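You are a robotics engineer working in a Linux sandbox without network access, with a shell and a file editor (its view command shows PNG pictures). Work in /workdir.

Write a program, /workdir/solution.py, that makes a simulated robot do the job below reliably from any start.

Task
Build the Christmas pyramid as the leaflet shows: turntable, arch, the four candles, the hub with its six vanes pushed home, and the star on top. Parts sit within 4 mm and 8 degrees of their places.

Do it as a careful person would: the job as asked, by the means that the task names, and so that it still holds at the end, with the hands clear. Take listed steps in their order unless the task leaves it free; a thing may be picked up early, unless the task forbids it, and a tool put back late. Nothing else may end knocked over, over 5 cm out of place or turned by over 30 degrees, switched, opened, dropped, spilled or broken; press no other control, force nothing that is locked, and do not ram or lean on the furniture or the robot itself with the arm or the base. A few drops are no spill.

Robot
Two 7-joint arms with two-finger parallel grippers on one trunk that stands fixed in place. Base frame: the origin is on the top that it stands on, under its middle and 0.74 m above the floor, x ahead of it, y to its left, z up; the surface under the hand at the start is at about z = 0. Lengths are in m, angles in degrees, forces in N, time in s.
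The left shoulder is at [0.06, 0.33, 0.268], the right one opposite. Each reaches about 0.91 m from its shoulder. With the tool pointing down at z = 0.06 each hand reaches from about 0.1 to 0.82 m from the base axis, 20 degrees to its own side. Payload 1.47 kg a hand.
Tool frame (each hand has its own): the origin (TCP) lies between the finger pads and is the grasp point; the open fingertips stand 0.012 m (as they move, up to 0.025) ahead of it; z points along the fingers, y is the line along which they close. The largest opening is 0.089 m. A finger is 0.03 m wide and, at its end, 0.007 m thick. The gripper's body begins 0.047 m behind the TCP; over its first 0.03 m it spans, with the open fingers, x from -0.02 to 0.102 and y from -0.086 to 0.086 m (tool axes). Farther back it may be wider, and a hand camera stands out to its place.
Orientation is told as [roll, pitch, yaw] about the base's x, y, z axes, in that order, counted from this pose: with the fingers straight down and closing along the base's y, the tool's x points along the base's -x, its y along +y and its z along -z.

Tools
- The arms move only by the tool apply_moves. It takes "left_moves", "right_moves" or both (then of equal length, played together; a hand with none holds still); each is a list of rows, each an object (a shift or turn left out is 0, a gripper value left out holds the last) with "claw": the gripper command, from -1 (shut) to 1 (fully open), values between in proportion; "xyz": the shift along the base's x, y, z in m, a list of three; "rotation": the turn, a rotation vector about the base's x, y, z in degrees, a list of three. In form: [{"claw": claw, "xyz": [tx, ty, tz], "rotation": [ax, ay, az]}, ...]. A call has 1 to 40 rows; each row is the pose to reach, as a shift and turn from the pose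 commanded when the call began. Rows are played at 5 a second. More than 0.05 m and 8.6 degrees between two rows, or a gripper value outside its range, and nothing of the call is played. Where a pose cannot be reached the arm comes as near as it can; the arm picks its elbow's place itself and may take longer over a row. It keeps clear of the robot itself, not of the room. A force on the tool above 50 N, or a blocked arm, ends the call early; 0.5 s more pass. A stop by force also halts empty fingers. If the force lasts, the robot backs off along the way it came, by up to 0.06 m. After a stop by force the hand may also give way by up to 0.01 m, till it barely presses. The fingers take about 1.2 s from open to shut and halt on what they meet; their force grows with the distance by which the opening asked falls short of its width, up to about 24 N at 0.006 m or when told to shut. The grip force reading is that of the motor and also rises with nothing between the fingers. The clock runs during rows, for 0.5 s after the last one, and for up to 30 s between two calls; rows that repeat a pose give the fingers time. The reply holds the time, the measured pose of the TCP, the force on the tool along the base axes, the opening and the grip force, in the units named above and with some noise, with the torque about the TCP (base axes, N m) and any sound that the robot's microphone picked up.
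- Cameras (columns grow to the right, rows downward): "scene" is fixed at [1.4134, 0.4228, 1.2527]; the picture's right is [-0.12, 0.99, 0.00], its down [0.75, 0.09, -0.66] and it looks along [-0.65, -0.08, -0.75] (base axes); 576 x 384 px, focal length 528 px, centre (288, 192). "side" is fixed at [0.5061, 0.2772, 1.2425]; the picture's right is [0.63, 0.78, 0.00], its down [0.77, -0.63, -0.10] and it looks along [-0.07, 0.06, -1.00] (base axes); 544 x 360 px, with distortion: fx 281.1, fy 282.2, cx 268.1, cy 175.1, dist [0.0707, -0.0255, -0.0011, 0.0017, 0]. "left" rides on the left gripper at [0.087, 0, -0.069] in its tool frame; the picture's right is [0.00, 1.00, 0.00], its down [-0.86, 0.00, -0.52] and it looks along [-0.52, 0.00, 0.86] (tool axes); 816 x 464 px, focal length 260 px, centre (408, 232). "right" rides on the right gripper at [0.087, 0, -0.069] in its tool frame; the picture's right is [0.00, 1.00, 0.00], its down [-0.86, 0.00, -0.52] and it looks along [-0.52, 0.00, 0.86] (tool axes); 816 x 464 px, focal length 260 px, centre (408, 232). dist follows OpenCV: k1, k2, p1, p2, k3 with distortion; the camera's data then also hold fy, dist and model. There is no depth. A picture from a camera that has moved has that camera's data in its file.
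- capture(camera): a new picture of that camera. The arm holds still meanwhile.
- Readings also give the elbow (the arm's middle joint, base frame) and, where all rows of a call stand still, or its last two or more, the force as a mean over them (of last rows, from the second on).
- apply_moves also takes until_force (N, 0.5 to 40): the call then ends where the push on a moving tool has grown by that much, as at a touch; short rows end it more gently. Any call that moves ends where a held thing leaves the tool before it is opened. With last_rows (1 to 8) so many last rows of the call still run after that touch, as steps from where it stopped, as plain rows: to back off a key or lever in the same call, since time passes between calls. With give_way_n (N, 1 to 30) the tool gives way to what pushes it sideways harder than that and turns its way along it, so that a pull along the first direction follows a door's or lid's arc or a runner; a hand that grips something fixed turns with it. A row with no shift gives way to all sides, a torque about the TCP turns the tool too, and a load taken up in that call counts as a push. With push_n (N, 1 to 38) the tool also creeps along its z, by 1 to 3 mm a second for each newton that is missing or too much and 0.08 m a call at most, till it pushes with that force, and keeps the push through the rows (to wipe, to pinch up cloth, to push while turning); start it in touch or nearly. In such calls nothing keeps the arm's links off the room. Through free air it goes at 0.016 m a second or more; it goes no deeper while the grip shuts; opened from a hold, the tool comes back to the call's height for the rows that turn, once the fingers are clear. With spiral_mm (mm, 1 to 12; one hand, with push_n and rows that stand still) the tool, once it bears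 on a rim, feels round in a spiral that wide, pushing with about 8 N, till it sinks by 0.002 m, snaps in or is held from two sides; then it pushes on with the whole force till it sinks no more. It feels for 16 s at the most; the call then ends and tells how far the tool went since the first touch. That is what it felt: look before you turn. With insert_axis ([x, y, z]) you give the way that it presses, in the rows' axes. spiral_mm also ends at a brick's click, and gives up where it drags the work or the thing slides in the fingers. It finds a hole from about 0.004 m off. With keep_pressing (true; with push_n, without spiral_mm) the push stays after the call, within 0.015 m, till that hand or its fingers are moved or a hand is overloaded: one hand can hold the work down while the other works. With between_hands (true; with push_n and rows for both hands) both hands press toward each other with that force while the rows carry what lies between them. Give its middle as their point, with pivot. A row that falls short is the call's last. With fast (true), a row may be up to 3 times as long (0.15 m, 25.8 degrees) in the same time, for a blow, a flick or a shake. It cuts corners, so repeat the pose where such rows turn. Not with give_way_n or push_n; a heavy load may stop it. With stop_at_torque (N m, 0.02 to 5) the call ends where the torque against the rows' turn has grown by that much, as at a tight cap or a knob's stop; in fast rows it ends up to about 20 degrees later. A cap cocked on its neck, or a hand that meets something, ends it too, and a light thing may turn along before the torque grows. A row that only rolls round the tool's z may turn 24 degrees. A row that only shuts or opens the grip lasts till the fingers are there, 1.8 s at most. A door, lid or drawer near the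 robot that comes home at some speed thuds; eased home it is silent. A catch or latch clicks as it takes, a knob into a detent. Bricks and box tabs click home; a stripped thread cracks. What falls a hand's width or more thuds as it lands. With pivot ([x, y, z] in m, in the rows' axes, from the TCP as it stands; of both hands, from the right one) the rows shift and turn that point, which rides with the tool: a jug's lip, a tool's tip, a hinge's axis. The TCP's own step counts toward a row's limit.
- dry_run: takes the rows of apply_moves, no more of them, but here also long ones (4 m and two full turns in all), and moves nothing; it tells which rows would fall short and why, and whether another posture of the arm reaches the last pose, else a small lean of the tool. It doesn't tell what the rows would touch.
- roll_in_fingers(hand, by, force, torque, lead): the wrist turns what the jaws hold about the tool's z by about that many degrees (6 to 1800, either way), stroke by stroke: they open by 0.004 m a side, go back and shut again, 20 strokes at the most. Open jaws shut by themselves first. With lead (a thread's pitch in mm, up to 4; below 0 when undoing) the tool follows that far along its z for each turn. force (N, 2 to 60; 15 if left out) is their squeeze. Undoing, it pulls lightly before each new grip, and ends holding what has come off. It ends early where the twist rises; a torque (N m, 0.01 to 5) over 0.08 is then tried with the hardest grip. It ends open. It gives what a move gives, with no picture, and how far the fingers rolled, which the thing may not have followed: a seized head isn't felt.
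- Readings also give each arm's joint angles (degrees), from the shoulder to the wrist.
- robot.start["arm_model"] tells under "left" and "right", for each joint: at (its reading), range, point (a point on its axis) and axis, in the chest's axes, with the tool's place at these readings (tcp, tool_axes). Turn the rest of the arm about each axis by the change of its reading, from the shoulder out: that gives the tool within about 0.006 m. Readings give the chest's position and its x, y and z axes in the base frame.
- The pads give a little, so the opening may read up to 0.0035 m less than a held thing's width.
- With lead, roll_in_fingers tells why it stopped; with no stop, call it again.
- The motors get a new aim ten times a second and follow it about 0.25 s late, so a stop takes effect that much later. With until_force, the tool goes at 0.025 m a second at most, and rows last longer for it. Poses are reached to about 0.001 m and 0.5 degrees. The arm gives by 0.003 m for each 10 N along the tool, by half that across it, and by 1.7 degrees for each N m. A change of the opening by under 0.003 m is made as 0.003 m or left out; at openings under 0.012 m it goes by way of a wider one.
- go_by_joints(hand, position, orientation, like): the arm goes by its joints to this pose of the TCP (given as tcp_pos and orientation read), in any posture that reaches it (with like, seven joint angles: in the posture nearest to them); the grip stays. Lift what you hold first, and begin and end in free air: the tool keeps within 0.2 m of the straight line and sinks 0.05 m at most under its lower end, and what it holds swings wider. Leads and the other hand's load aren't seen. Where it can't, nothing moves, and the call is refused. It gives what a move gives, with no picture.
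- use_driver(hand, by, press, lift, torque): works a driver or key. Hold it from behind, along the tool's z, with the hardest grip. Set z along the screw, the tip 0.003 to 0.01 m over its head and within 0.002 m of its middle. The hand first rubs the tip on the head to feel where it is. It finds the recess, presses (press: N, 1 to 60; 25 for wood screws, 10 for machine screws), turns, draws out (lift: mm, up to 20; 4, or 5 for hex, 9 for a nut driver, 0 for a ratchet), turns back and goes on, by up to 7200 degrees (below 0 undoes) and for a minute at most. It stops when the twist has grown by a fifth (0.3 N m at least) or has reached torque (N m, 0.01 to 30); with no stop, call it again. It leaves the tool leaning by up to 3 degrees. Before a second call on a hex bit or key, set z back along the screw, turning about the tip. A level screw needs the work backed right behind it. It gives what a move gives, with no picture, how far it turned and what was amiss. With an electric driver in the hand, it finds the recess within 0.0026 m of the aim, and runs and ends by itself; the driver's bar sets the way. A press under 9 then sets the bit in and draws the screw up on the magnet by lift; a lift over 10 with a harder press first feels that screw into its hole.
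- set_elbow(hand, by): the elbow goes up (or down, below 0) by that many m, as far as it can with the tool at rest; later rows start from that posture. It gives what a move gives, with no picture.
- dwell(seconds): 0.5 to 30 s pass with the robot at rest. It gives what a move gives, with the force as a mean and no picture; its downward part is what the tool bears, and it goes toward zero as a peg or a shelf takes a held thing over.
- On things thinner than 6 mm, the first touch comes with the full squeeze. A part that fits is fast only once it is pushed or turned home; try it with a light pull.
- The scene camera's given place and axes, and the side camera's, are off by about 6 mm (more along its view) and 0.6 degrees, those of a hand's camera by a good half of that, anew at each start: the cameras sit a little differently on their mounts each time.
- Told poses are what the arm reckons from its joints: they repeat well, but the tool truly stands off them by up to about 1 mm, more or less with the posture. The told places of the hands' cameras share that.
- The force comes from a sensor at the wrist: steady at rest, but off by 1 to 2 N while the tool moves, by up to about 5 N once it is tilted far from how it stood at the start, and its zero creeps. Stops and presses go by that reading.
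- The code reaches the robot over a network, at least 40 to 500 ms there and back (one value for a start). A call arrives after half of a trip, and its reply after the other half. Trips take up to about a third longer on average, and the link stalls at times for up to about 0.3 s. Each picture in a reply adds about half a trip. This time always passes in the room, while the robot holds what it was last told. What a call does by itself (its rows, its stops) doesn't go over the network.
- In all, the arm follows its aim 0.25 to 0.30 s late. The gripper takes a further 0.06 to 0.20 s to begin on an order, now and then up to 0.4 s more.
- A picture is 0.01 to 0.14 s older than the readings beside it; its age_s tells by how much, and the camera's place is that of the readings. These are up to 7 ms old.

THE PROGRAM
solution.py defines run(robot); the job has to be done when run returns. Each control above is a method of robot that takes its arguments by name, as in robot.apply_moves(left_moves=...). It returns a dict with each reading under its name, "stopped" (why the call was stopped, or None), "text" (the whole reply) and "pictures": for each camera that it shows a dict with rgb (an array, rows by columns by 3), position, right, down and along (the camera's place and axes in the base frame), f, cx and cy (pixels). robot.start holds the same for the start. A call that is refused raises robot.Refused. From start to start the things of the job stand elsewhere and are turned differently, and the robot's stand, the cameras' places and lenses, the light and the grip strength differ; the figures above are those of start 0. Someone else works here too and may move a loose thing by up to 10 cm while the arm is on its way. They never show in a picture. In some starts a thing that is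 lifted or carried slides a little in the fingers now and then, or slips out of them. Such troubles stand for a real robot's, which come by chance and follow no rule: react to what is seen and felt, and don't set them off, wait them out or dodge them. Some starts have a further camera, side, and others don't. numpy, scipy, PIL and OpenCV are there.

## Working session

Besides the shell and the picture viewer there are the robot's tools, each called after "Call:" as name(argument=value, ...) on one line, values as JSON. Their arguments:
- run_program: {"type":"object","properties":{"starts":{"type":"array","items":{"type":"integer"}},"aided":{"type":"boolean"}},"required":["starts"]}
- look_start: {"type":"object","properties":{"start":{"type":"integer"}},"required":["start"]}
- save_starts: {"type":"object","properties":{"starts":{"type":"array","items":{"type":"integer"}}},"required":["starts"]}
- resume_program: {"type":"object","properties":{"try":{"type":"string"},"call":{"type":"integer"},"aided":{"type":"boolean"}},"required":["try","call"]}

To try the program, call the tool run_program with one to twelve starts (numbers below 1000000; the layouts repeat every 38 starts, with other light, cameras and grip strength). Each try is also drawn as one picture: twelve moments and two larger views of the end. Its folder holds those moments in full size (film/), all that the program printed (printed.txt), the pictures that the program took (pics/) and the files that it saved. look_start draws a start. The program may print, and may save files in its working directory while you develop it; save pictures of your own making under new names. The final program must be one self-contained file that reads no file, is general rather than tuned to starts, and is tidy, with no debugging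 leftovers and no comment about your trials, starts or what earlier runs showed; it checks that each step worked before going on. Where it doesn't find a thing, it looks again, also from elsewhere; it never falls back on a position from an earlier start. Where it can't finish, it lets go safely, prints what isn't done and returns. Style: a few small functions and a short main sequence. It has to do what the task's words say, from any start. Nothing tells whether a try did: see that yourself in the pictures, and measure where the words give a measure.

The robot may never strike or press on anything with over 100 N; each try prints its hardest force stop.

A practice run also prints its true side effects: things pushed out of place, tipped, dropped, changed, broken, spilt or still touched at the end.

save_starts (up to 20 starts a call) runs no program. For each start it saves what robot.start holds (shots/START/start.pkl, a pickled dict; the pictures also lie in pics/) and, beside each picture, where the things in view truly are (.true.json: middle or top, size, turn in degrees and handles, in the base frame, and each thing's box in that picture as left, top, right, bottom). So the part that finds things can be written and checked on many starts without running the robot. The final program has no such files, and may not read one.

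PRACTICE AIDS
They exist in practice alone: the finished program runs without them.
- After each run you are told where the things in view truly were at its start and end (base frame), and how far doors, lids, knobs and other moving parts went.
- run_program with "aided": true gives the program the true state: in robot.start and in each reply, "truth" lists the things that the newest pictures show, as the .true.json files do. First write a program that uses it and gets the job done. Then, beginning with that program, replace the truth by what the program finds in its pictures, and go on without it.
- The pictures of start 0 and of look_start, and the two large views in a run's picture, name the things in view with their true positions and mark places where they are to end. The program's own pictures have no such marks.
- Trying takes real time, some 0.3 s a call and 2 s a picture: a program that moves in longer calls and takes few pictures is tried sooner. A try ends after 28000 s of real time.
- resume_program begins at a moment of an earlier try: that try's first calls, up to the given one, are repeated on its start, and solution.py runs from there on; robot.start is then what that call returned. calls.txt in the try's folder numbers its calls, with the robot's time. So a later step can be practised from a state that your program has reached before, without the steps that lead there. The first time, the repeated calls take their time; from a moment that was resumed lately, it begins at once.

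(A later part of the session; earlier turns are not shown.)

```bash
cd /workdir; cat src/3_sight.py
```

```text
# ---------------------------------------------------------------- sight

DOWN = turn(y=180)
CAMERA = shift(86.8, 0, -69.8) @ turn(y=-31.13) @ turn(z=90)


def looking(target, distance, heading, dip):
    """The tool pose whose camera sees the target from that distance, heading and dip."""
    camera = shift(*target) @ turn(z=heading) @ turn(y=90 + dip) @ turn(z=90) @ shift(z=-distance)
    return camera @ inv(CAMERA)


class View:
    """One picture of a hand camera, and the parts of the robot that stood in its way."""

    def __init__(self, picture, mount, robot_parts=()):
        told = pose_of_axes(np.multiply(picture["position"], 1000), [picture[k] for k in ("right", "down", "along")])
        self.picture, self.tool = picture, told @ inv(CAMERA)
        self.camera = Frame(self.tool @ mount)
        self.robot_parts = [Frame(part.pose, shape=part.shape) for part in robot_parts]
        self.f, self.centre = picture["f"], np.array([picture["cx"], picture["cy"]]) - 0.5
        self.rgb = np.asarray(picture["rgb"], np.float32) / 255
        self.size = np.array(self.rgb.shape[1::-1])
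        self.lab = cv2.cvtColor(self.rgb, cv2.COLOR_RGB2Lab)
        slope = cv2.Sobel(self.lab, -1, 1, 0) / 8 + 1j * cv2.Sobel(self.lab, -1, 0, 1) / 8
        grain = (slope ** 2).sum(2)
        grain /= np.abs(grain) + 6
        self.grain = np.dstack([grain.real, grain.imag]).astype(np.float32)
        self.soft_grain = cv2.GaussianBlur(self.grain, (0, 0), 1.2)

    def project(self, points):
        local = apply(inv(self.camera.pose), points)
        return self.f * local[..., :2] / np.maximum(local[..., 2:], 1) + self.centre


def sample(image, pixels):
    pixels = np.asarray(pixels, np.float32).clip(-9, 9999)
    return cv2.remap(image, pixels[..., 0], pixels[..., 1], cv2.INTER_LINEAR)


def outline(view, thing, scene):
    """Points on the thing's visible edges, in its own frame, and the edges' normals in the picture."""
    shape, T, eye = thing.shape, thing.pose, view.camera.pose[None, :3, 3]
    front1, front2 = (((apply(inv(T), eye) - shape.start) * n).sum(1) > 0 for n in (shape.face1, shape.face2))
    shown = (front1 != front2) | (front1 & shape.sharp)
    start, end = shape.start[shown], shape.end[shown]
    length = norm(view.project(apply(T, start)) - view.project(apply(T, end)), axis=1).clip(1e-6, 600)
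    marks = np.arange(1.25, length.sum(), 2.5)
    k = np.searchsorted(length.cumsum(), marks)
    points = end[k] + (start - end)[k] * ((length.cumsum()[k] - marks) / length[k])[:, None]
    pixels = view.project(apply(T, points))
    along = unit(view.project(apply(T, points + unit(end - start)[k])) - pixels)
    seen = ((pixels > 4) & (pixels < view.size - 5)).all(1)
    for other in dict.fromkeys([thing, *scene, *view.robot_parts]):
        seen[seen] = ~other.hides(eye[0], apply(T, points[seen]))
    return points[seen], along[seen, ::-1] * (1, -1)


def outlines(views, things, scene):
    found = [(view, thing, *outline(view, thing, scene)) for view in views for thing in things]
    return [item for item in found if len(item[2]) > 3]


def agreement(grain, pixels, normals):
    """How clearly the picture has an edge of the expected direction at each pixel, from -1 to 1."""
    doubled = np.c_[normals[:, 0] ** 2 - normals[:, 1] ** 2, 2 * normals[:, 0] * normals[:, 1]]
    return (sample(grain, pixels) * doubled).sum(-1)


def evidence(views, things, scene):
    """The agreement of the pictures with each visible point of the things' outlines."""
    return np.hstack([0, *(agreement(view.grain, view.project(apply(thing.pose, points))[None], normals)[0]
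                           for view, thing, points, normals in outlines(views, things, scene))])


def support(views, things, scene):
    """How well the pictures bear out the things' poses; small if too little of them is in view."""
    scores = evidence(views, things, scene)
    return scores.sum() / max(25, len(scores))


def scan(views, things, scene, frame, spans, step=1.5):
    """Moves the frame to the best of a grid of poses: spans gives x, y, z and the turns about them."""
    edges = outlines(views, things, scene)
    if not edges:
        return 0
    T = frame.pose
    lever = max(norm(apply(inv(T) @ thing.pose, points), axis=1).mean() for _, thing, points, _ in edges)
    steps = [step] * 3 + [np.degrees(step / lever)] * 3
    grid = np.array(list(itertools.product(*(np.linspace(-s, s, 2 * int(np.ceil(s / d)) + 1)
                                             for s, d in zip(spans, steps)))))
    moves = np.tile(np.eye(4), (len(grid), 1, 1))
    moves[:, :3, :3], moves[:, :3, 3] = Rotation.from_rotvec(grid[:, 3:], degrees=True).as_matrix(), grid[:, :3]
    score = 0
    for view, thing, points, normals in edges:
        every = 1 + len(points) // 120
        moved = T @ (inv(moves) if frame is view.camera else moves) @ inv(T) @ thing.pose
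        pixels = view.project(apply(moved, points[::every]))
        score = score + every * agreement(view.soft_grain, pixels, normals[::every]).sum(1)
    frame.local = frame.local @ moves[np.argmax(score)]
    return score.max() / max(25, sum(len(edge[2]) for edge in edges))


def nearest_edges(view, pixels, normals, reach):
    """The distance along each normal to the picture's nearest clear edge, and a weight for it."""
    steps = np.arange(-reach - 1.5, reach + 1.51, 0.5)
    lines = pixels[:, None] + steps[:, None] * normals[:, None]
    profile = sum(sample(view.lab, lines + k * normals[:, None, ::-1] * (1, -1)) for k in (-1, 0, 1)) / 3
    slope = norm(profile[:, 4:] + profile[:, 3:-1] - profile[:, 1:-3] - profile[:, :-4], axis=2) / 3
    before, peak, after, steps = slope[:, :-2], slope[:, 1:-1], slope[:, 2:], steps[3:-3]
    merit = ((peak >= before) & (peak > after)) * np.sqrt(peak) * np.exp(-(steps / reach) ** 2)
    best = np.arange(len(pixels)), merit.argmax(1)
    offset = steps[best[1]] + (before - after)[best] / 4 / np.minimum((before - 2 * peak + after)[best], -1e-6)
    return offset, (merit[best] > 0) * np.clip((peak[best] - 1) / 4, 0, 1)


def edge_equations(view, thing, points, normals, frames, reach):
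    """How the frames' shifts and turns move each outline point across its edge, and how far off it is."""
    world, camera = apply(thing.pose, points), view.camera.pose
    local = apply(inv(camera), world)
    slope = np.c_[normals, -(normals * local[:, :2]).sum(1) / local[:, 2]] * view.f / local[:, 2:] @ camera[:3, :3].T
    columns = []
    for frame in frames:
        T, sign = frame.pose, thing.rides_on(frame) - view.camera.rides_on(frame)
        columns += [sign * slope @ T[:3, :3], sign * np.radians(np.cross(world - T[:3, 3], slope)) @ T[:3, :3]]
    return np.hstack(columns), *nearest_edges(view, view.project(world), normals, reach)


def fit(views, things, scene, freedom, reaches=(4, 3, 2, 1.5, 1.5)):
    """Fits the things' outlines to the pictures. freedom: {frame: spread of its six coordinates}."""
    spread, total = np.concatenate(list(freedom.values())), 0
    for i, reach in enumerate(reaches):
        if i % 2 == 0:
            edges = outlines(views, things, scene)
        if not edges:
            return
        J, offset, weight = map(np.concatenate, zip(*(edge_equations(*edge, freedom, reach) for edge in edges)))
        J, step = J * spread, np.zeros(len(spread))
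        for _ in range(5):
            w = weight / (1 + ((J @ step - offset) / (0.3 * reach)) ** 2)
            step = np.linalg.solve(J.T * w @ J + np.eye(len(spread)), J.T @ (w * offset) - total)
        total = total + step
        for frame, move in zip(freedom, (step * spread).reshape(-1, 6)):
            frame.local = frame.local @ pose(move[:3], move[3:])


def tint(rgb, colour):
    """How surely each pixel has the colour, from 0 to 1."""
    r, g, b = np.log(cv2.GaussianBlur(rgb, (0, 0), 0.7) + 0.05).transpose(2, 0, 1)
    red = r - g - np.maximum(g - b, 0) - 0.2
    lead = {"red": red, "wood": np.min([r - b - 0.25, r - g + 0.06, -red], 0),
            "white": np.min([0.25 - np.abs(r - b), r - g + 0.1, g + 1.4], 0),
            "green": np.minimum(g - r - 0.08, g - b), "fir": np.minimum(g - r - 0.2, g - (r + b) / 2 - 0.35)}[colour]
    return np.clip(lead / 0.08 + 0.5, 0, 1)


def colour_share(views, scene, colour, places):
    """The share of the views that show the colour at each place, leaving out what the scene may hide."""
    total = 0
    for view in views:
        tops, tinted = np.full(view.rgb.shape[:2], -9, np.float32), tint(view.rgb, colour)
        solids = [apply(thing.pose, solid.reshape(-1, 3)) for thing in scene + view.robot_parts for solid in thing.shape.solids]
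        for corners in sorted(solids, key=lambda corners: corners[:, 2].max()):
            hull = cv2.convexHull(view.project(corners).clip(-9999, 9999).astype(np.int32))
            cv2.fillConvexPoly(tops, hull, corners[:, 2].max())
        tops = cv2.dilate(tops, np.ones((3, 3)))
        total = total + np.array([sample(np.dstack([tinted, 0 * tinted + 1]) * (tops < layer[0, 0, 2] - 1)[..., None],
                                         view.project(layer)) for layer in places])
    return total[..., 0] / (total[..., 1] + 0.7)


def layers(xs, ys, heights):
    return np.stack(np.meshgrid(heights, xs, ys, indexing="ij"), -1)[..., [1, 2, 0]]


def table_outline(views):
    """The corners of the green table top."""
    places = layers(np.arange(-100, 1000, 8), np.arange(-600, 1100, 8), [0])
    green = colour_share(views, [], "green", places)[0] > 0.5
    return cv2.convexHull(places[0, binary_opening(green, iterations=2), :2].astype(np.float32))[:, 0]


def guesses(views, scene, table, shape, rest):
    """Likely places on the table for a shape that rests so: where its colour fills it and ends beside it."""
    period, colours = LOOKS[shape]
    step, heights = np.clip(shape.radius / 30, 2, 6), np.add(list(colours), rest[2, 3])
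    places = layers(*(np.arange(c.min() - shape.radius, c.max() + shape.radius, step) for c in table.T), heights)
    corners, area = ((table - places[0, 0, 0, :2]) / step).astype(np.int32)[:, ::-1], np.zeros(places.shape[1:3])
    cv2.polylines(cv2.fillConvexPoly(area, corners, 1), [corners], True, 1, int(shape.radius ** 2 / 250 / step) + 1)
    across = step * np.arange(-(shape.radius // step) - 5, shape.radius // step + 6)
    probes = layers(across, across, heights)
    share = np.float32([colour_share(views, scene, colour, [layer])[0] for colour, layer in zip(colours.values(), places)])
    stride = int(np.ceil(np.radians(period / 12) * shape.radius / step / 3))
    yaws, scores = np.arange(0, period, period / 12 / stride), []
    for yaw in yaws:
        gap = shape.distance(apply(inv(turn(z=yaw) @ rest), probes.reshape(-1, 3))).reshape(probes.shape[:3]) / step
        inside, beside = (m / m.sum((1, 2), keepdims=True).clip(1) for m in (gap < 0.3, (gap > 1.5) & (gap < 4.5)))
        scores.append(np.mean([cv2.filter2D(layer, -1, kernel, borderType=cv2.BORDER_CONSTANT)
                               for layer, kernel in zip(share, inside - beside)], 0))
    scores = np.array(scores)
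    best = scores.max(0) * area
    peaks = np.argwhere((best == maximum_filter(best, 9)) & (best > max(0.1, 0.7 * best.max())))
    return [shift(*places[0, i, j, :2]) @ turn(z=yaws[k])
            for i, j in sorted(peaks, key=lambda peak: -best[tuple(peak)])[:4]
            for k in range(scores[:, i, j].argmax() % stride, len(yaws), stride) if scores[k, i, j] > 0.85 * best[i, j]]
```

```bash
cd /workdir; cat src/4_motion.py
```

```text
# ---------------------------------------------------------------- arms

OPEN = 89
HOME = np.array([0, -30, 0, 118, 0, 92, 0])


class Linkage:
    """The kinematics of one arm, for many postures at a time."""

    def __init__(self, start, name):
        model = start["arm_model"][name]
        chest = pose_of_axes(np.multiply(start["chest position"], 1000), start["chest axes"])
        self.zero, (self.low, self.high) = np.array(model["at"]), np.transpose(model["range"])
        self.points = apply(chest, np.multiply(model["point"], 1000))
        self.axes = unit(np.array(model["axis"]) @ chest[:3, :3].T)
        self.tool = chest @ pose_of_axes(np.multiply(model["tcp"], 1000), model["tool_axes"])
        self.screws = np.zeros((7, 4, 4))
        self.screws[:, :3, :3] = np.cross(np.eye(3), self.axes[:, None])
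        self.screws[:, :3, 3] = np.cross(self.points, self.axes)

    def forward(self, postures):
        """Each posture's tool pose, joint places and joint axes."""
        angle = np.radians(np.atleast_2d(postures) - self.zero)[..., None, None]
        T = np.eye(4) + np.sin(angle) * self.screws + (1 - np.cos(angle)) * (self.screws @ self.screws)
        for i in range(1, 7):
            T[:, i] = T[:, i - 1] @ T[:, i]
        axes = (T[..., :3, :3] @ self.axes[..., None])[..., 0]
        return T[:, 6] @ self.tool, apply(T, self.points[:, None])[:, :, 0], axes

    def inverse(self, goal, postures):
        """Postures near the given ones for the tool pose, and which of them reach it."""
        postures = np.array(postures, float, ndmin=2)
        for _ in range(30):
            tool, joints, axes = self.forward(postures)
            error = np.c_[(goal - tool)[:, :3, 3] / 300, np.radians(turn_of(goal @ inv(tool)))]
            reached = norm(error, axis=1) < 1e-3
            if reached.all():
                break
            J = np.dstack([np.cross(axes, tool[:, None, :3, 3] - joints) / 300, axes])
            step = np.degrees(J @ np.linalg.solve(J.mT @ J + 1e-3 * np.eye(6), error[..., None]))[..., 0]
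            step /= np.maximum(1, np.abs(step).max(1, keepdims=True) / 30)
            postures = np.clip(postures + step, self.low + 6, self.high - 6)
        return postures, reached

    def seeds(self, goal):
        """Postures from which the inverse finds the different ways to reach the goal."""
        x, y, _ = goal[:3, 3] - self.points[0]
        bearing = np.degrees(np.arctan2(y, x)) * self.axes[0, 2]
        return np.array([(bearing - swing, 0, swing, 100, roll, 80, wrist)
                         for swing in (-60, 0, 60) for roll in (-80, 0, 80) for wrist in (-120, 0, 120)])

    def strain(self, postures):
        """A cost for twisted postures, a straight arm and joints near their limits."""
        room = np.minimum(postures - self.low, self.high - postures)
        return 0.5 * np.abs(postures[:, 2]) + 0.2 * np.abs(postures[:, 4]) + 3 * np.maximum(25 - room, 0).sum(1)


def tip_ahead(width):
    """How far the fingertips stand ahead of the TCP at this opening."""
    return np.sqrt(55 ** 2 - (width / 2 - 8.9) ** 2) - 30.1


def fingers_shape(width):
    tip = tip_ahead(width)
    pad = mirrored([(15.3, tip - 37), (15.3, tip - 1.4), (13.9, tip)])
    shape = Shape([*(plate(pad, 6.8, (width / 2 + 3.9) * i) for i in SIDES),
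                   *(box(18, 5.6, tip - 37, tip - 10, 0, (width / 2 + 10.1) * i) for i in SIDES)])
    shape.sharp[:] = False
    return shape


def gripper_shape(width):
    """The knuckles and the housing, a little oversized."""
    tip = tip_ahead(width)
    knuckles = [[oblong(36, 20, tip - 24, 0, (width / 2 + 10) * i), oblong(36, 50, -60, 0, (width / 4 + 35) * i)]
                for i in SIDES]
    return Shape([*knuckles, [oblong(58, 102, -47), oblong(76, 102, -70), oblong(76, 102, -200)]])


def gripper_balls(width):
    """Balls (x, y, z, radius) that cover the gripper and its camera."""
    tip, half = tip_ahead(width), width / 2
    side = [*((x, half + 3.5, tip - z, 7) for x in (-8, 8) for z in (7, 19, 31)), (0, half + 9, tip - 19, 9),
            (0, half + 9, tip - 38, 15), (0, half / 2 + 30, -38, 19), (0, half / 2 + 36, -60, 24),
            (0, 22, -75, 31), (0, 16, -100, 38), (0, 10, -130, 40)]
    middle = [(-38, 0, -100, 22), (-38, 0, -125, 22), (86, 0, -70, 24), (74, 0, -105, 14), (56, 0, -132, 16)]
    return np.array(middle + [(x, y * i, z, r) for x, y, z, r in side for i in SIDES])


def crowding(gaps):
    """A cost for the gaps between a posture's balls and their surroundings."""
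    return (np.maximum(25 - gaps, 0) ** 2 / 50 + 100 * np.maximum(3 - gaps, 0)).sum(-1)


class Hand:
    """One arm with its gripper and camera."""

    def __init__(self, cell, name, parking):
        self.cell, self.name, self.linkage = cell, name, Linkage(cell.robot.start, name)
        self.parked = np.r_[parking, HOME[1:]]
        self.mount, self.held, self.origin, self.anchored = CAMERA, None, None, False
        self.tool = Frame()
        self.grip, self.fingers, self.housing = (Frame(parent=self.tool) for _ in range(3))
        self.read(cell.robot.start)

    def read(self, reply):
        reading = lambda key: np.array(reply[f"{self.name}_{key}"])
        orientation = Rotation.from_euler("xyz", reading("orientation"), degrees=True).as_rotvec(degrees=True)
        self.tool.local = pose(reading("tcp_pos") * 1000, orientation) @ DOWN
        self.posture, self.width = reading("joint angles"), np.clip(reading("width") * 1000, 0, OPEN)
        self.load = -reading("force")[2]
        self.fingers.shape, self.housing.shape = fingers_shape(self.width - 2), gripper_shape(self.width)
        return reply

    @property
    def other(self):
        return next(hand for hand in self.cell.hands if hand is not self)

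    def look(self):
        picture = self.cell.robot.capture(camera=self.name)["pictures"][self.name]
        view = View(picture, self.mount, [self.fingers, self.housing, self.other.fingers, self.other.housing])
        self.tool.local = view.tool
        return view

    def calibrate(self, views):
        """Finds how the camera sits on its mount from the open fingers, which stay dark in all its views."""
        view = View({**views[0].picture, "rgb": np.max([view.picture["rgb"] for view in views], 0)}, CAMERA)
        fingers = [Frame(view.tool, shape=fingers_shape(self.width))]
        scan([view], fingers, [], view.camera, (12, 12, 24, 0, 0, 0), 1.2)
        fit([view], fingers, [], {view.camera: (5, 5, 5, 0.15, 0.15, 0.15)}, (2, 1.5, 1.5))
        self.mount = inv(view.tool) @ view.camera.pose
        for view in views:
            view.camera.local = view.tool @ self.mount

    def balls(self, postures, width=None):
        """Centres and radii of balls that cover the arm, the gripper and what it holds."""
        tool, joints, _ = self.linkage.forward(postures)
        carried = gripper_balls(self.width if width is None else width)
        if self.held and width is None:
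            points = np.linspace(self.held.shape.start, self.held.shape.end, 9).reshape(-1, 3)
            points = apply(inv(self.tool.pose) @ self.held.pose, points)
            points = points[np.unique(points // 12, axis=0, return_index=True)[1]]
            carried = np.vstack([carried, np.c_[points, np.full(len(points), 4)]])
        wrist = apply(tool, [(0, 0, -240)])[:, 0]
        links = [np.linspace(a, b, n, axis=1) for a, b, n in (
            (joints[:, 2], joints[:, 3], 2), (joints[:, 3], joints[:, 4], 7), (wrist, joints[:, 6], 3))]
        radii = np.r_[[62] * 2, [58] * 7, [46] * 3, carried[:, 3]]
        return np.hstack([*links, apply(tool, carried[:, :3])]), radii

    def distance(self, points, postures):
        """Each point's distance from this arm, shoulder included, in any of the postures."""
        _, joints, axes = self.linkage.forward(postures)
        shoulder = np.stack([joints[:, 1] + 72 * i * axes[:, 1] for i in SIDES] + [joints[:, 1:3].mean(1)], 1)
        centres, radii = self.balls(postures)
        centres, radii = np.hstack([centres, shoulder]), np.r_[radii, 72, 72, 80]
        return np.min([(cdist(points, each) - radii).min(1) for each in centres], 0)

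    def gaps(self, postures, width=None, beside=None):
        """The distance from each ball of each posture to the nearest thing, the room or the other arm."""
        centres, radii = self.balls(postures, width)
        points = centres.reshape(-1, 3)
        gaps = np.min([points[:, 2] - self.cell.floor, *(points @ WALLS[:, :3].T + WALLS[:, 3]).T,
                       self.other.distance(points, self.other.posture if beside is None else beside)], 0)
        for thing in self.cell.things:
            if not thing.rides_on(self.tool):
                local = apply(inv(thing.pose), points)
                near = norm(local - thing.shape.centre, axis=1) < thing.shape.radius + 90
                gaps[near] = np.minimum(gaps[near], thing.shape.distance(local[near]))
        return gaps.reshape(len(centres), -1) - radii

    def plan(self, poses, **options):
        """The cost and the posture in which to begin a straight run through the poses."""
        postures, reached = self.linkage.inverse(poses[0], [self.posture, *self.linkage.seeds(poses[0])])
        if not reached.any():
            return np.inf, None
        first = postures = postures[reached]
        cost = 0.1 * np.abs(first - self.posture).max(1) + 60 * (poses[0][2, 0] < -0.5)
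        for goal in poses:
            postures, reached = self.linkage.inverse(goal, postures)
            gaps = self.gaps(postures, **options)
            cost += np.where(reached & (gaps.min(1) > 0), crowding(gaps) + self.linkage.strain(postures), np.inf) / len(poses)
        return cost.min(), first[cost.argmin()]

    def leg_cost(self, start, end):
        """A cost for the straight way in joint space; it is barred if it comes too near anything."""
        postures = np.linspace(start, end, 3 + int(np.abs(end - start).max() / 3))
        gaps, tool = self.gaps(postures), self.linkage.forward(postures)[0][:, :3, 3]
        sag = min(tool[0, 2], tool[-1, 2]) - tool[:, 2].min()
        swing = norm(tool - np.linspace(tool[0], tool[-1], len(tool)), axis=1).max()
        barred = (gaps < np.minimum(gaps[0], gaps[-1]).clip(None, 4) - 2).any() or sag > 40 or swing > 170
        return np.inf if barred else 3 * crowding(gaps - 5).sum()

    def route(self, goal, refused):
        """Postures that lead from the present one to the goal, over the top of the things."""
        stops = [self.posture, goal]
        for posture in stops[:2]:
            tool = self.linkage.forward(posture)[0][0]
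            for raised in (shift(z=70) @ tool, shift(z=150) @ tool, shift(z=260) @ tool, tool @ shift(z=-70)):
                stops += [p for p, reached in zip(*self.linkage.inverse(raised, posture)) if reached]
        for share in (0, 0.5, 1):
            between = (1 - share) * self.posture + share * goal
            folded = np.r_[between[0] + between[2], HOME[1:6], between[6]]
            stops += [folded, (between + folded) / 2]
        cost, checked = cdist(stops, stops, "chebyshev") + 40, set()
        while True:
            total, previous = dijkstra(cost, indices=0, return_predecessors=True)
            if np.isinf(total[1]):
                raise Trouble(f"the {self.name} arm finds no way")
            path = [1]
            while path[0] != 0:
                path.insert(0, previous[path[0]])
            legs = set(zip(path, path[1:])) - checked
            if not legs:
                return [stops[i] for i in path[1:]]
            for i, j in legs:
                barred = any(np.abs(np.r_[stops[i], stops[j]] - leg).max() < 8 for leg in refused)
                cost[i, j] += np.inf if barred else self.leg_cost(stops[i], stops[j])
            checked |= legs

    def travel(self, goal):
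        """Goes by the joints to the posture, keeping clear of everything."""
        refused = []
        while len(refused) < 6:
            try:
                for posture in self.route(goal, refused):
                    tool = self.linkage.forward(posture)[0][0]
                    orientation = Rotation.from_matrix((tool @ DOWN)[:3, :3]).as_euler("xyz", degrees=True)
                    if self.command("go_by_joints", hand=self.name, position=list(tool[:3, 3] / 1000),
                                    orientation=list(orientation), like=list(posture)):
                        raise Trouble(f"the {self.name} arm was stopped on its way")
                return
            except self.cell.robot.Refused:
                refused.append(np.r_[self.posture, posture])
        raise Trouble(f"the {self.name} arm finds no way")

    def go(self, *poses, **options):
        """Travels to the first pose, in a posture that suits the others too."""
        cost, posture = self.plan(poses, **options)
        if np.isinf(cost):
            raise Trouble(f"the {self.name} hand can't get there")
        self.travel(posture)

    def park(self):
        """Folds the arm away over its own side of the table, unless it steadies the work."""
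        if not self.anchored and np.abs(self.posture - self.parked)[:6].max() > 8:
            self.travel(np.r_[self.parked[:6], np.clip(self.posture[6], -120, 120)])

    def command(self, tool, **arguments):
        reply = getattr(self.cell.robot, tool)(**arguments)
        for hand in self.cell.hands:
            hand.read(reply)
        return reply["stopped"]

    def move(self, goal, step=5, force=5):
        """Brings the held part, or else the tool, straight to the goal, by so many mm a row.

        Tells if it was stopped by meeting that force. Turns too small for the arm to follow are left out.
        """
        now = (self.held or self.tool).pose
        way, turning, pivot = (goal - now)[:3, 3], turn_of(goal @ inv(now)), (now - self.tool.pose)[:3, 3]
        turning *= norm(turning) > 0.8
        count = int(min(38, max(norm(way) / step, norm(turning) / 6))) + 1
        rows = [{"xyz": list(way * i / count / 1000), "rotation": list(turning * i / count)}
                for i in [*range(1, count + 1), count]]
        return self.command("apply_moves", **{f"{self.name}_moves": rows}, pivot=list(pivot / 1000), until_force=force)

    def jaws(self, width):
        if abs(width - self.width) > 1:
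            self.command("apply_moves", **{f"{self.name}_moves": [{"claw": 2 * width / OPEN - 1}]})
```

```bash
cd /workdir; cat src/5_cell.py src/6_job.py
```

```text
# ---------------------------------------------------------------- knowing where the things are

SURVEY = {"left": [(450, 400, -10), (480, 340, -100), (330, 250, -170), (470, 330, -260)],
          "right": [(400, 40, 100), (300, -80, 140), (320, -30, -160)]}
TALLEST = 270
SEEN = 0.3

# How far a fit may shift and turn a thing on the table, in its seat or in the fingers, and a camera.
SLIDE, PLAY, SLIP = (2, 2, 0.7, 0.2, 0.2, 2), (0.4, 0.4, 0.4, 1.5, 1.5, 2), (1, 0.15, 0.7, 0.3, 2, 0.5)
OWN_CAMERA, OTHER_CAMERA = (0.1, 0.1, 0.1, 0.05, 0.05, 0.05), (2, 2, 2, 0.3, 0.3, 0.3)


def settle(frame, candidates, score):
    """Gives the frame the best of the candidate poses; the score may also refine them."""
    scored = []
    for frame.local in candidates:
        scored.append((score(), len(scored), frame.local))
    frame.local = max(scored)[2]
    return max(scored)[0]


class Cell:
    """The robot and the things around it. A loose thing's parent is its spot on the table."""

    def __init__(self, robot):
        self.robot, self.things, self.floor = robot, [Frame(shape=TRUNK)], 0
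        self.hands = self.left, self.right = Hand(self, "left", -35), Hand(self, "right", -10)

    def riders(self, frame):
        return [thing for thing in self.things if thing.rides_on(frame)]

    def survey(self, holders):
        """Looks over the table from above, calibrates the cameras and finds the holders."""
        views = []
        for hand in self.hands:
            own = [hand.look(), *self.views_from((hand, *place) for place in SURVEY[hand.name])]
            hand.calibrate(own)
            views += own
        self.table = table_outline(views)
        for thing, *contents in holders:
            self.things += [thing, *contents]
            self.search(thing, views)

    def views_from(self, places):
        """Views from those of the places that can be reached high above all things."""
        for hand, x, y, yaw in places:
            self.floor = TALLEST
            try:
                hand.other.park()
                hand.go(shift(x, y, TALLEST + 50) @ turn(z=yaw) @ DOWN)
            except Trouble:
                continue
            finally:
                self.floor = 0
            yield hand.look()

    def find(self, thing, views):
        """Places the thing, with all that it carries, where the views show it best. Tells if they do."""
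        group, spot, shape = self.riders(thing), thing.parent, thing.shape
        scene = [other for other in self.things if other not in group]
        step, period, found = np.clip(shape.radius / 30, 2, 6), LOOKS[shape][0], [(0, 0, thing.local, spot.local)]
        match = lambda: scan(views, group, self.things, spot, (2 * step, 2 * step, 0, 0, 0, period / 24), 0.75 * step)
        for thing.local in [shift(z=height) for height in ((0, 12) if shape in KINDS else (0,))]:
            if places := guesses(views, scene, self.table, shape, thing.local):
                found.append((settle(spot, places, match), len(found), thing.local, spot.local))
        _, _, thing.local, spot.local = max(found)
        scan(views, group, self.things, spot, (shape.radius / 2, 0, 0, 0, 0, 0))
        fit(views, group, self.things, {spot: (3, 3, 0.3, 0.01, 0.01, 3)})
        turned = [spot.local @ turn(z=yaw) for yaw in range(0, 360, period)]
        if settle(spot, turned, lambda: support(views, group, self.things)) > SEEN:
            print('find', NAMES[shape], thing.pose[:3, 3], round(yaw_of(thing.pose), 1), round(support(views, group, self.things), 2))  # DEV
            return True
        _, _, thing.local, spot.local = found[0]
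        return False

    def search(self, thing, views=()):
        """Finds a loose thing in the views, or in more of them from elsewhere. Returns the views."""
        places = [(hand, *place) for hand in self.hands if not hand.held for place in SURVEY[hand.name]]
        places.sort(key=lambda place: norm(thing.pose[:2, 3] - place[1:3]))
        views, more = list(views), self.views_from(places + [(hand, x, y, yaw + 180) for hand, x, y, yaw in places])
        while len(views) < 3 or not self.find(thing, views):
            views.append(next(more, None))
            if not views[-1]:
                raise Trouble(f"the {NAMES[thing.shape]} is not to be seen")
        return views

    def watch(self, hand, goal):
        """Brings the other hand's camera to the side of the held part, clear of its way to the goal."""
        foot, other = hand.held.pose[:3, 3], hand.other
        beside = [hand.posture, hand.linkage.inverse(goal, hand.posture)[0][0]]
        options = []
        for heading, dip in itertools.product(yaw_of(hand.tool.pose) + np.arange(0, 360, 30), (20, 40)):
            tool = looking(foot, 290, heading, dip)
            eye = (tool @ CAMERA)[:3, 3]
            hidden = any(thing.hides(eye, foot[None]) for thing in self.things if thing is not hand.held)
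            cost, posture = other.plan([tool], beside=beside)
            askew = abs(unit(foot - eye) @ hand.tool.pose[:3, 0])
            options.append((cost + 150 * hidden + 150 * askew + dip, len(options), posture))
        for cost, _, posture in sorted(options)[:3]:
            print('   watch', round(min(cost, 9999)), _)  # DEV
            with contextlib.suppress(Trouble):
                return np.isinf(cost) or other.travel(posture)

    def track(self, views, things, freedom, searches):
        """Fits the things to the views; each of the searches, {frame: spans}, is kept if it fits better."""
        fit(views, things, self.things, freedom)
        for frame, spans in searches.items():
            moved = [thing for thing in things if thing.rides_on(frame)]
            before, kept = evidence(views, moved, self.things).sum(), [each.local for each in freedom]
            scan(views, moved, self.things, frame, spans)
            fit(views, things, self.things, freedom)
            if evidence(views, moved, self.things).sum() < 1.08 * before + 4:
                for each, local in zip(freedom, kept):
                    each.local = local

    def check(self, hands, thing, also=(), freedom=(), searches=()):
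        """Looks at a thing and at what it stands on, and corrects their poses. Returns the views."""
        views = [hand.look() for hand in hands]
        *carried, root = thing.stack
        spot, on_table = root.parent, not root.parent.parent
        if on_table:
            spot.local = shift(*spot.local[:2, 3]) @ turn(z=yaw_of(spot.local))
        freedom = {spot: SLIDE if on_table else OTHER_CAMERA[:3] + PLAY[3:], **dict.fromkeys(carried, PLAY),
                   **dict(zip((view.camera for view in views), (OWN_CAMERA, OTHER_CAMERA))), **dict(freedom)}
        things = list(dict.fromkeys([*thing.stack, *self.riders(thing), *also]))
        self.track(views, things, freedom, {spot: (6, 6, 0, 0, 0, 4), **dict(searches)})
        report(self, views, [*thing.stack, *also])  # DEV
        if min(support(views, [each], self.things) for each in (thing, root)) < SEEN:
            raise Missing(thing)
        return views


# ---------------------------------------------------------------- handling the parts

PAD = shift(z=10)  # where the fingers hold, in the tool frame
NUDGES = [(0, 0), (0, 0), (0.9, 0), (-0.9, 0), (0, 0.9), (0, -0.9), (1.8, 0), (-1.8, 0), (0, 1.8), (0, -1.8)]


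def grasps(kind, pitch):
    """Tool poses in the part's frame."""
    return [shift(z=kind.height) @ turn(z=yaw) @ turn(y=pitch) @ DOWN @ inv(PAD) for yaw in kind.yaws]


def drawn_out(part):
    """The part's pose once it is lifted clear of what it stands in."""
    return level(part.pose) @ shift(z=KINDS[part.shape].depth + 25)


def pick_run(part, grasp):
    tool = level(part.pose) @ grasp
    return tool @ shift(z=-60), tool, drawn_out(part) @ grasp


def place_run(kind, place, grasp):
    return place @ shift(z=kind.depth + 25) @ grasp, place @ grasp, place @ grasp @ shift(z=-45)


def choose(part, seat, hands, tried):
    """The hand and the grasp that serve best to take the part and to seat it."""
    kind, options, known = KINDS[part.shape], [(np.inf,)], {}

    def cost(hand, run):
        key = hand, (np.round(run[1], 2) + 0).tobytes()
        if key not in known:
            known[key] = hand.plan(run, width=kind.opening, beside=None if hand.other.anchored else hand.other.parked)[0]
        return known[key]

    for pitch in (0, 20, -20, 40, -40):
        for hand, grasp in itertools.product(hands, grasps(kind, pitch)):
            failures = sum(hand is used and np.allclose(grasp, way) for used, way in tried)
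            total = abs(pitch) + 100 * failures + cost(hand, pick_run(part, grasp))
            if total < min(options)[0]:
                places = (seat.pose @ turn(z=spin) for spin in range(0, 360, kind.seat_turn))
                total += min(cost(hand, place_run(kind, place, grasp)) for place in places)
                options.append((total, len(options), hand, grasp))
        if min(options)[0] < 150:
            break
    if np.isinf(min(options)[0]):
        raise Trouble(f"no grasp suits the {NAMES[part.shape]}")
    print('choose', NAMES[part.shape].replace(' ', ''), min(options)[2].name, round(min(options)[0]), 'pitch', round(tilt_of(min(options)[3] @ DOWN)), len(known))  # DEV
    return min(options)[2:]


def take(hand, part):
    """Shuts the fingers on the part, which from then on rides with the tool."""
    hand.jaws(0)
    if abs(hand.width - KINDS[part.shape].width) > 2.5:
        hand.jaws(KINDS[part.shape].opening)
        raise Trouble(f"the fingers missed the {NAMES[part.shape]}")
    hand.held, hand.origin, hand.grip.local = part, Frame(part.local, part.parent), PAD
    part.attach(hand.grip)


def let_go(hand, onto):
    part, hand.held, hand.anchored = hand.held, None, False
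    hand.jaws(KINDS[part.shape].opening)
    part.attach(onto)


def pick(cell, hand, part, grasp):
    """Approaches the part by sight, grips it and lifts it."""
    holder = part.parent.shape
    play, lean = ({part: (0.1, 0.1, 0.1, 2, 1, 0)}, {part: (0, 0, 0, 6, 4, 0)}) if holder else ({}, {})
    hand.other.park()
    hand.jaws(KINDS[part.shape].opening)
    hand.go(*pick_run(part, grasp))
    cell.check([hand], part, freedom=play, searches=lean)
    hand.move(level(part.pose) @ grasp @ shift(z=-25))
    cell.check([hand], part, freedom=play, searches=lean)
    tool = level(part.pose) @ grasp
    if hand.move(tool, step=2.5) or norm((tool - hand.tool.pose)[:3, 3]) > 3:
        hand.move(tool @ shift(z=-40))
        raise Trouble(f"the hand did not get to the {NAMES[part.shape]}")
    unloaded = hand.load
    take(hand, part)
    askew = part.local @ grasp @ PAD
    part.local = pose(askew[:3, 3] * (1, 0, 1), turn_of(askew) * (0, 1, 0)) @ inv(grasp @ PAD)
    if hand.move(drawn_out(part), force=10) or holder and hand.load > unloaded + 1:
        raise Trouble(f"the {NAMES[part.shape]} sticks in the {NAMES[holder or part.shape]}")


def aim(cell, hand, seat):
    """Sees how the held part lies in the fingers and where its seat is."""
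    part = hand.held
    if hand.width < KINDS[part.shape].width - 2:
        raise Trouble(f"the {NAMES[part.shape]} slipped out of the fingers")
    cell.check([hand, hand.other], seat.parent, [part], {hand.grip: SLIP}, {hand.grip: (8, 0, 10, 0, 12, 0)})


def approach(cell, hand, seat):
    """Carries the held part to above its seat, turned in the handiest of the ways that fit."""
    kind, grasp = KINDS[hand.held.shape], inv(hand.held.pose) @ hand.tool.pose
    run = lambda: place_run(kind, seat.pose, grasp)
    hand.other.park()
    seatings = [seat.local @ turn(z=spin) for spin in range(0, 360, kind.seat_turn)]
    settle(seat, seatings, lambda: -hand.plan(run(), width=kind.opening)[0])
    hand.go(*run(), width=kind.opening)
    if not hand.other.anchored:
        cell.watch(hand, run()[1])


def insert(cell, hand, seat):
    """Lines the held part up with its seat and feels it in."""
    part, kind = hand.held, KINDS[hand.held.shape]
    offset = lambda: (inv(seat.pose) @ part.pose)[:3, 3]
    hover = kind.depth + 5
    for nudge in NUDGES:
        for _ in range(3):
            aim(cell, hand, seat)
            off = norm(offset() - (0, 0, hover))
            print('   off', offset(), turn_of(inv(seat.pose) @ part.pose), 'slip', hand.grip.local[:3, 3], turn_of(hand.grip.local))  # DEV
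            hand.move(seat.pose @ shift(*nudge, hover))
            if off < 3:
                break
        hand.move(seat.pose @ shift(*nudge, -kind.push / 2), step=1, force=kind.push)
        print('   height', offset())  # DEV
        if offset()[2] < 2.5:
            return
        hover = min(offset()[2], kind.depth) + 5
        hand.move(seat.pose @ shift(*nudge, hover), step=3)
    raise Trouble(f"the {NAMES[part.shape]} does not go in")


def release(cell, hand, seat):
    """Lets go of the part, backs away and looks whether it sits in its seat."""
    part = hand.held
    let_go(hand, seat.parent)
    part.local = seat.local
    hand.move(hand.tool.pose @ shift(z=-45))
    cell.check([hand, hand.other], part, freedom={part: (0.4, 0.4, 3, 1.5, 1.5, 2)}, searches={part: (0, 0, 20, 0, 0, 0)})
    error = inv(seat.pose) @ part.pose
    print('   seated', error[:3, 3], turn_of(error))  # DEV
    if norm(error[:3, 3]) > 2.5 or tilt_of(error) > 6:
        raise Trouble(f"the {NAMES[part.shape]} does not sit in its place")


def put_back(hand):
    """Sets the held part down where it was taken from."""
    part, origin = hand.held, hand.origin
    if not hand.anchored:
        run = place_run(KINDS[part.shape], origin.pose, inv(part.pose) @ hand.tool.pose)
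        hand.other.park()
        hand.go(*run, width=KINDS[part.shape].opening)
        hand.move(origin.pose @ shift(z=-2), step=2, force=4)
    let_go(hand, origin.parent)
    hand.move(hand.tool.pose @ shift(z=-45))


def install(cell, part, seat, hands):
    """Takes the part to its seat; after a mishap it finds what has moved and tries again."""
    print('=====', NAMES[part.shape])  # DEV
    hand, tried = hands[0], []
    for _ in range(6):
        try:
            if hand.held is not part:
                hand, grasp = choose(part, seat, hands, tried)
                tried.append((hand, grasp))
                pick(cell, hand, part, grasp)
            approach(cell, hand, seat)
            insert(cell, hand, seat)
            return release(cell, hand, seat)
        except Missing as missing:
            print('MISHAP', missing)  # DEV
            tried.clear()
            cell.search(missing.thing.stack[-1])
        except Trouble as trouble:
            print('MISHAP', trouble)  # DEV
            if 'slipped' in str(trouble): list(cell.views_from((h, *p) for h in cell.hands if not h.anchored for p in SURVEY[h.name])); raise  # DEV
            if hand.held:
                put_back(hand)
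    raise Trouble(f"the {NAMES[part.shape]} could not be put in its place")


# ---------------------------------------------------------------- the vanes

def hub_hold(hub, bearing):
    """The tool pose that holds the hub by its top edge, with the camera beside the slot at that bearing."""
    return shift(*hub.pose[:3, 3]) @ turn(z=bearing + 150) @ shift(z=43) @ DOWN


def offer_slot(cell, hub, slot, bearing):
    """The right hand turns the hub till the slot faces the bearing, and keeps hold of it."""
    hand = cell.right
    facing = lambda: np.degrees(np.arctan2(*(hub.pose @ slot)[1::-1, 2]))
    if hand.held:
        let_go(hand, hand.origin.parent)
        hand.move(shift(z=22) @ hand.tool.pose)
        hand.move(shift(z=22) @ hub_hold(hub, facing()))
    else:
        hand.jaws(KINDS[HUB].opening)
        hand.go(shift(z=30) @ hub_hold(hub, facing()), hub_hold(hub, facing()), hub_hold(hub, bearing))
    cell.check([hand], hub, freedom={hub: (2, 2, 1, 1.5, 1.5, 3)}, searches={hub: (4, 4, 0, 0, 0, 30)})
    hand.move(shift(z=12) @ hub_hold(hub, facing()))
    hand.move(hub_hold(hub, facing()), step=1.5, force=4)
    take(hand, hub)
    hand.anchored = True
    hand.move(level(hub.pose) @ turn(z=bearing - facing()))


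def choose_bearing(cell, hub):
    """The side from which the left hand gets at the hub best while the right one holds it."""
    kind = KINDS[VANE]

    def cost(bearing):
        holds = [hub_hold(hub, bearing + a) for a in (0, -30, -60)]
        holding, posture = cell.right.plan(holds, width=KINDS[HUB].opening, beside=cell.left.parked)
        seat = shift(*hub.pose[:3, 3]) @ turn(z=bearing) @ SLOTS[0] @ shift(z=-kind.depth)
        runs = [place_run(kind, seat, grasp) for grasp in grasps(kind, 0)]
        return holding + min(cell.left.plan(run, width=kind.opening, beside=posture)[0] for run in runs)

    print({b: round(min(cost(b), 9999)) for b in range(-15, 91, 15)})  # DEV
    return min(range(-15, 91, 5), key=cost)


def fit_vanes(cell, hub, vanes):
    bearing = choose_bearing(cell, hub)
    first = round((bearing - 30 - yaw_of(hub.pose)) / 60)
    for i, vane in enumerate(vanes):
        slot = SLOTS[(first - i) % 6]
        cell.left.park()
        offer_slot(cell, hub, slot, bearing)
        install(cell, vane, Frame(slot @ shift(z=-KINDS[VANE].depth), hub), [cell.left])
    put_back(cell.right)


# ---------------------------------------------------------------- the job

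def run(robot):
    cell = Cell(robot)
    base, leaflet, rack, block, board, turntable, hub, star = (
        Frame(parent=Frame(shift(z=-999)), shape=shape) for shape in (BASE, LEAFLET, RACK, BLOCK, BOARD, TURNTABLE, HUB, STAR))
    arch = Frame(shift(0, 45, 12), board, ARCH)
    candles = [Frame(shift(x, 0, 12), block, CANDLE) for x in COLLARS]
    vanes = [Frame(shift(x, y, 12), rack, VANE) for x, y in HOUSINGS]
    cell.survey([[base], [leaflet], [rack, *vanes], [block, *candles], [board, arch], [turntable], [hub], [star]])
    install(cell, turntable, Frame(shift(z=22), base), cell.hands)
    install(cell, arch, Frame(shift(z=20), base), cell.hands)
    for candle, cup in zip(candles, CUPS):
        install(cell, candle, Frame(shift(*cup, 20), base), cell.hands)
    install(cell, hub, Frame(shift(z=176), turntable), cell.hands)
    fit_vanes(cell, hub, vanes)
    install(cell, star, Frame(shift(z=26), hub), cell.hands)
    for hand in cell.hands:
        hand.park()
```

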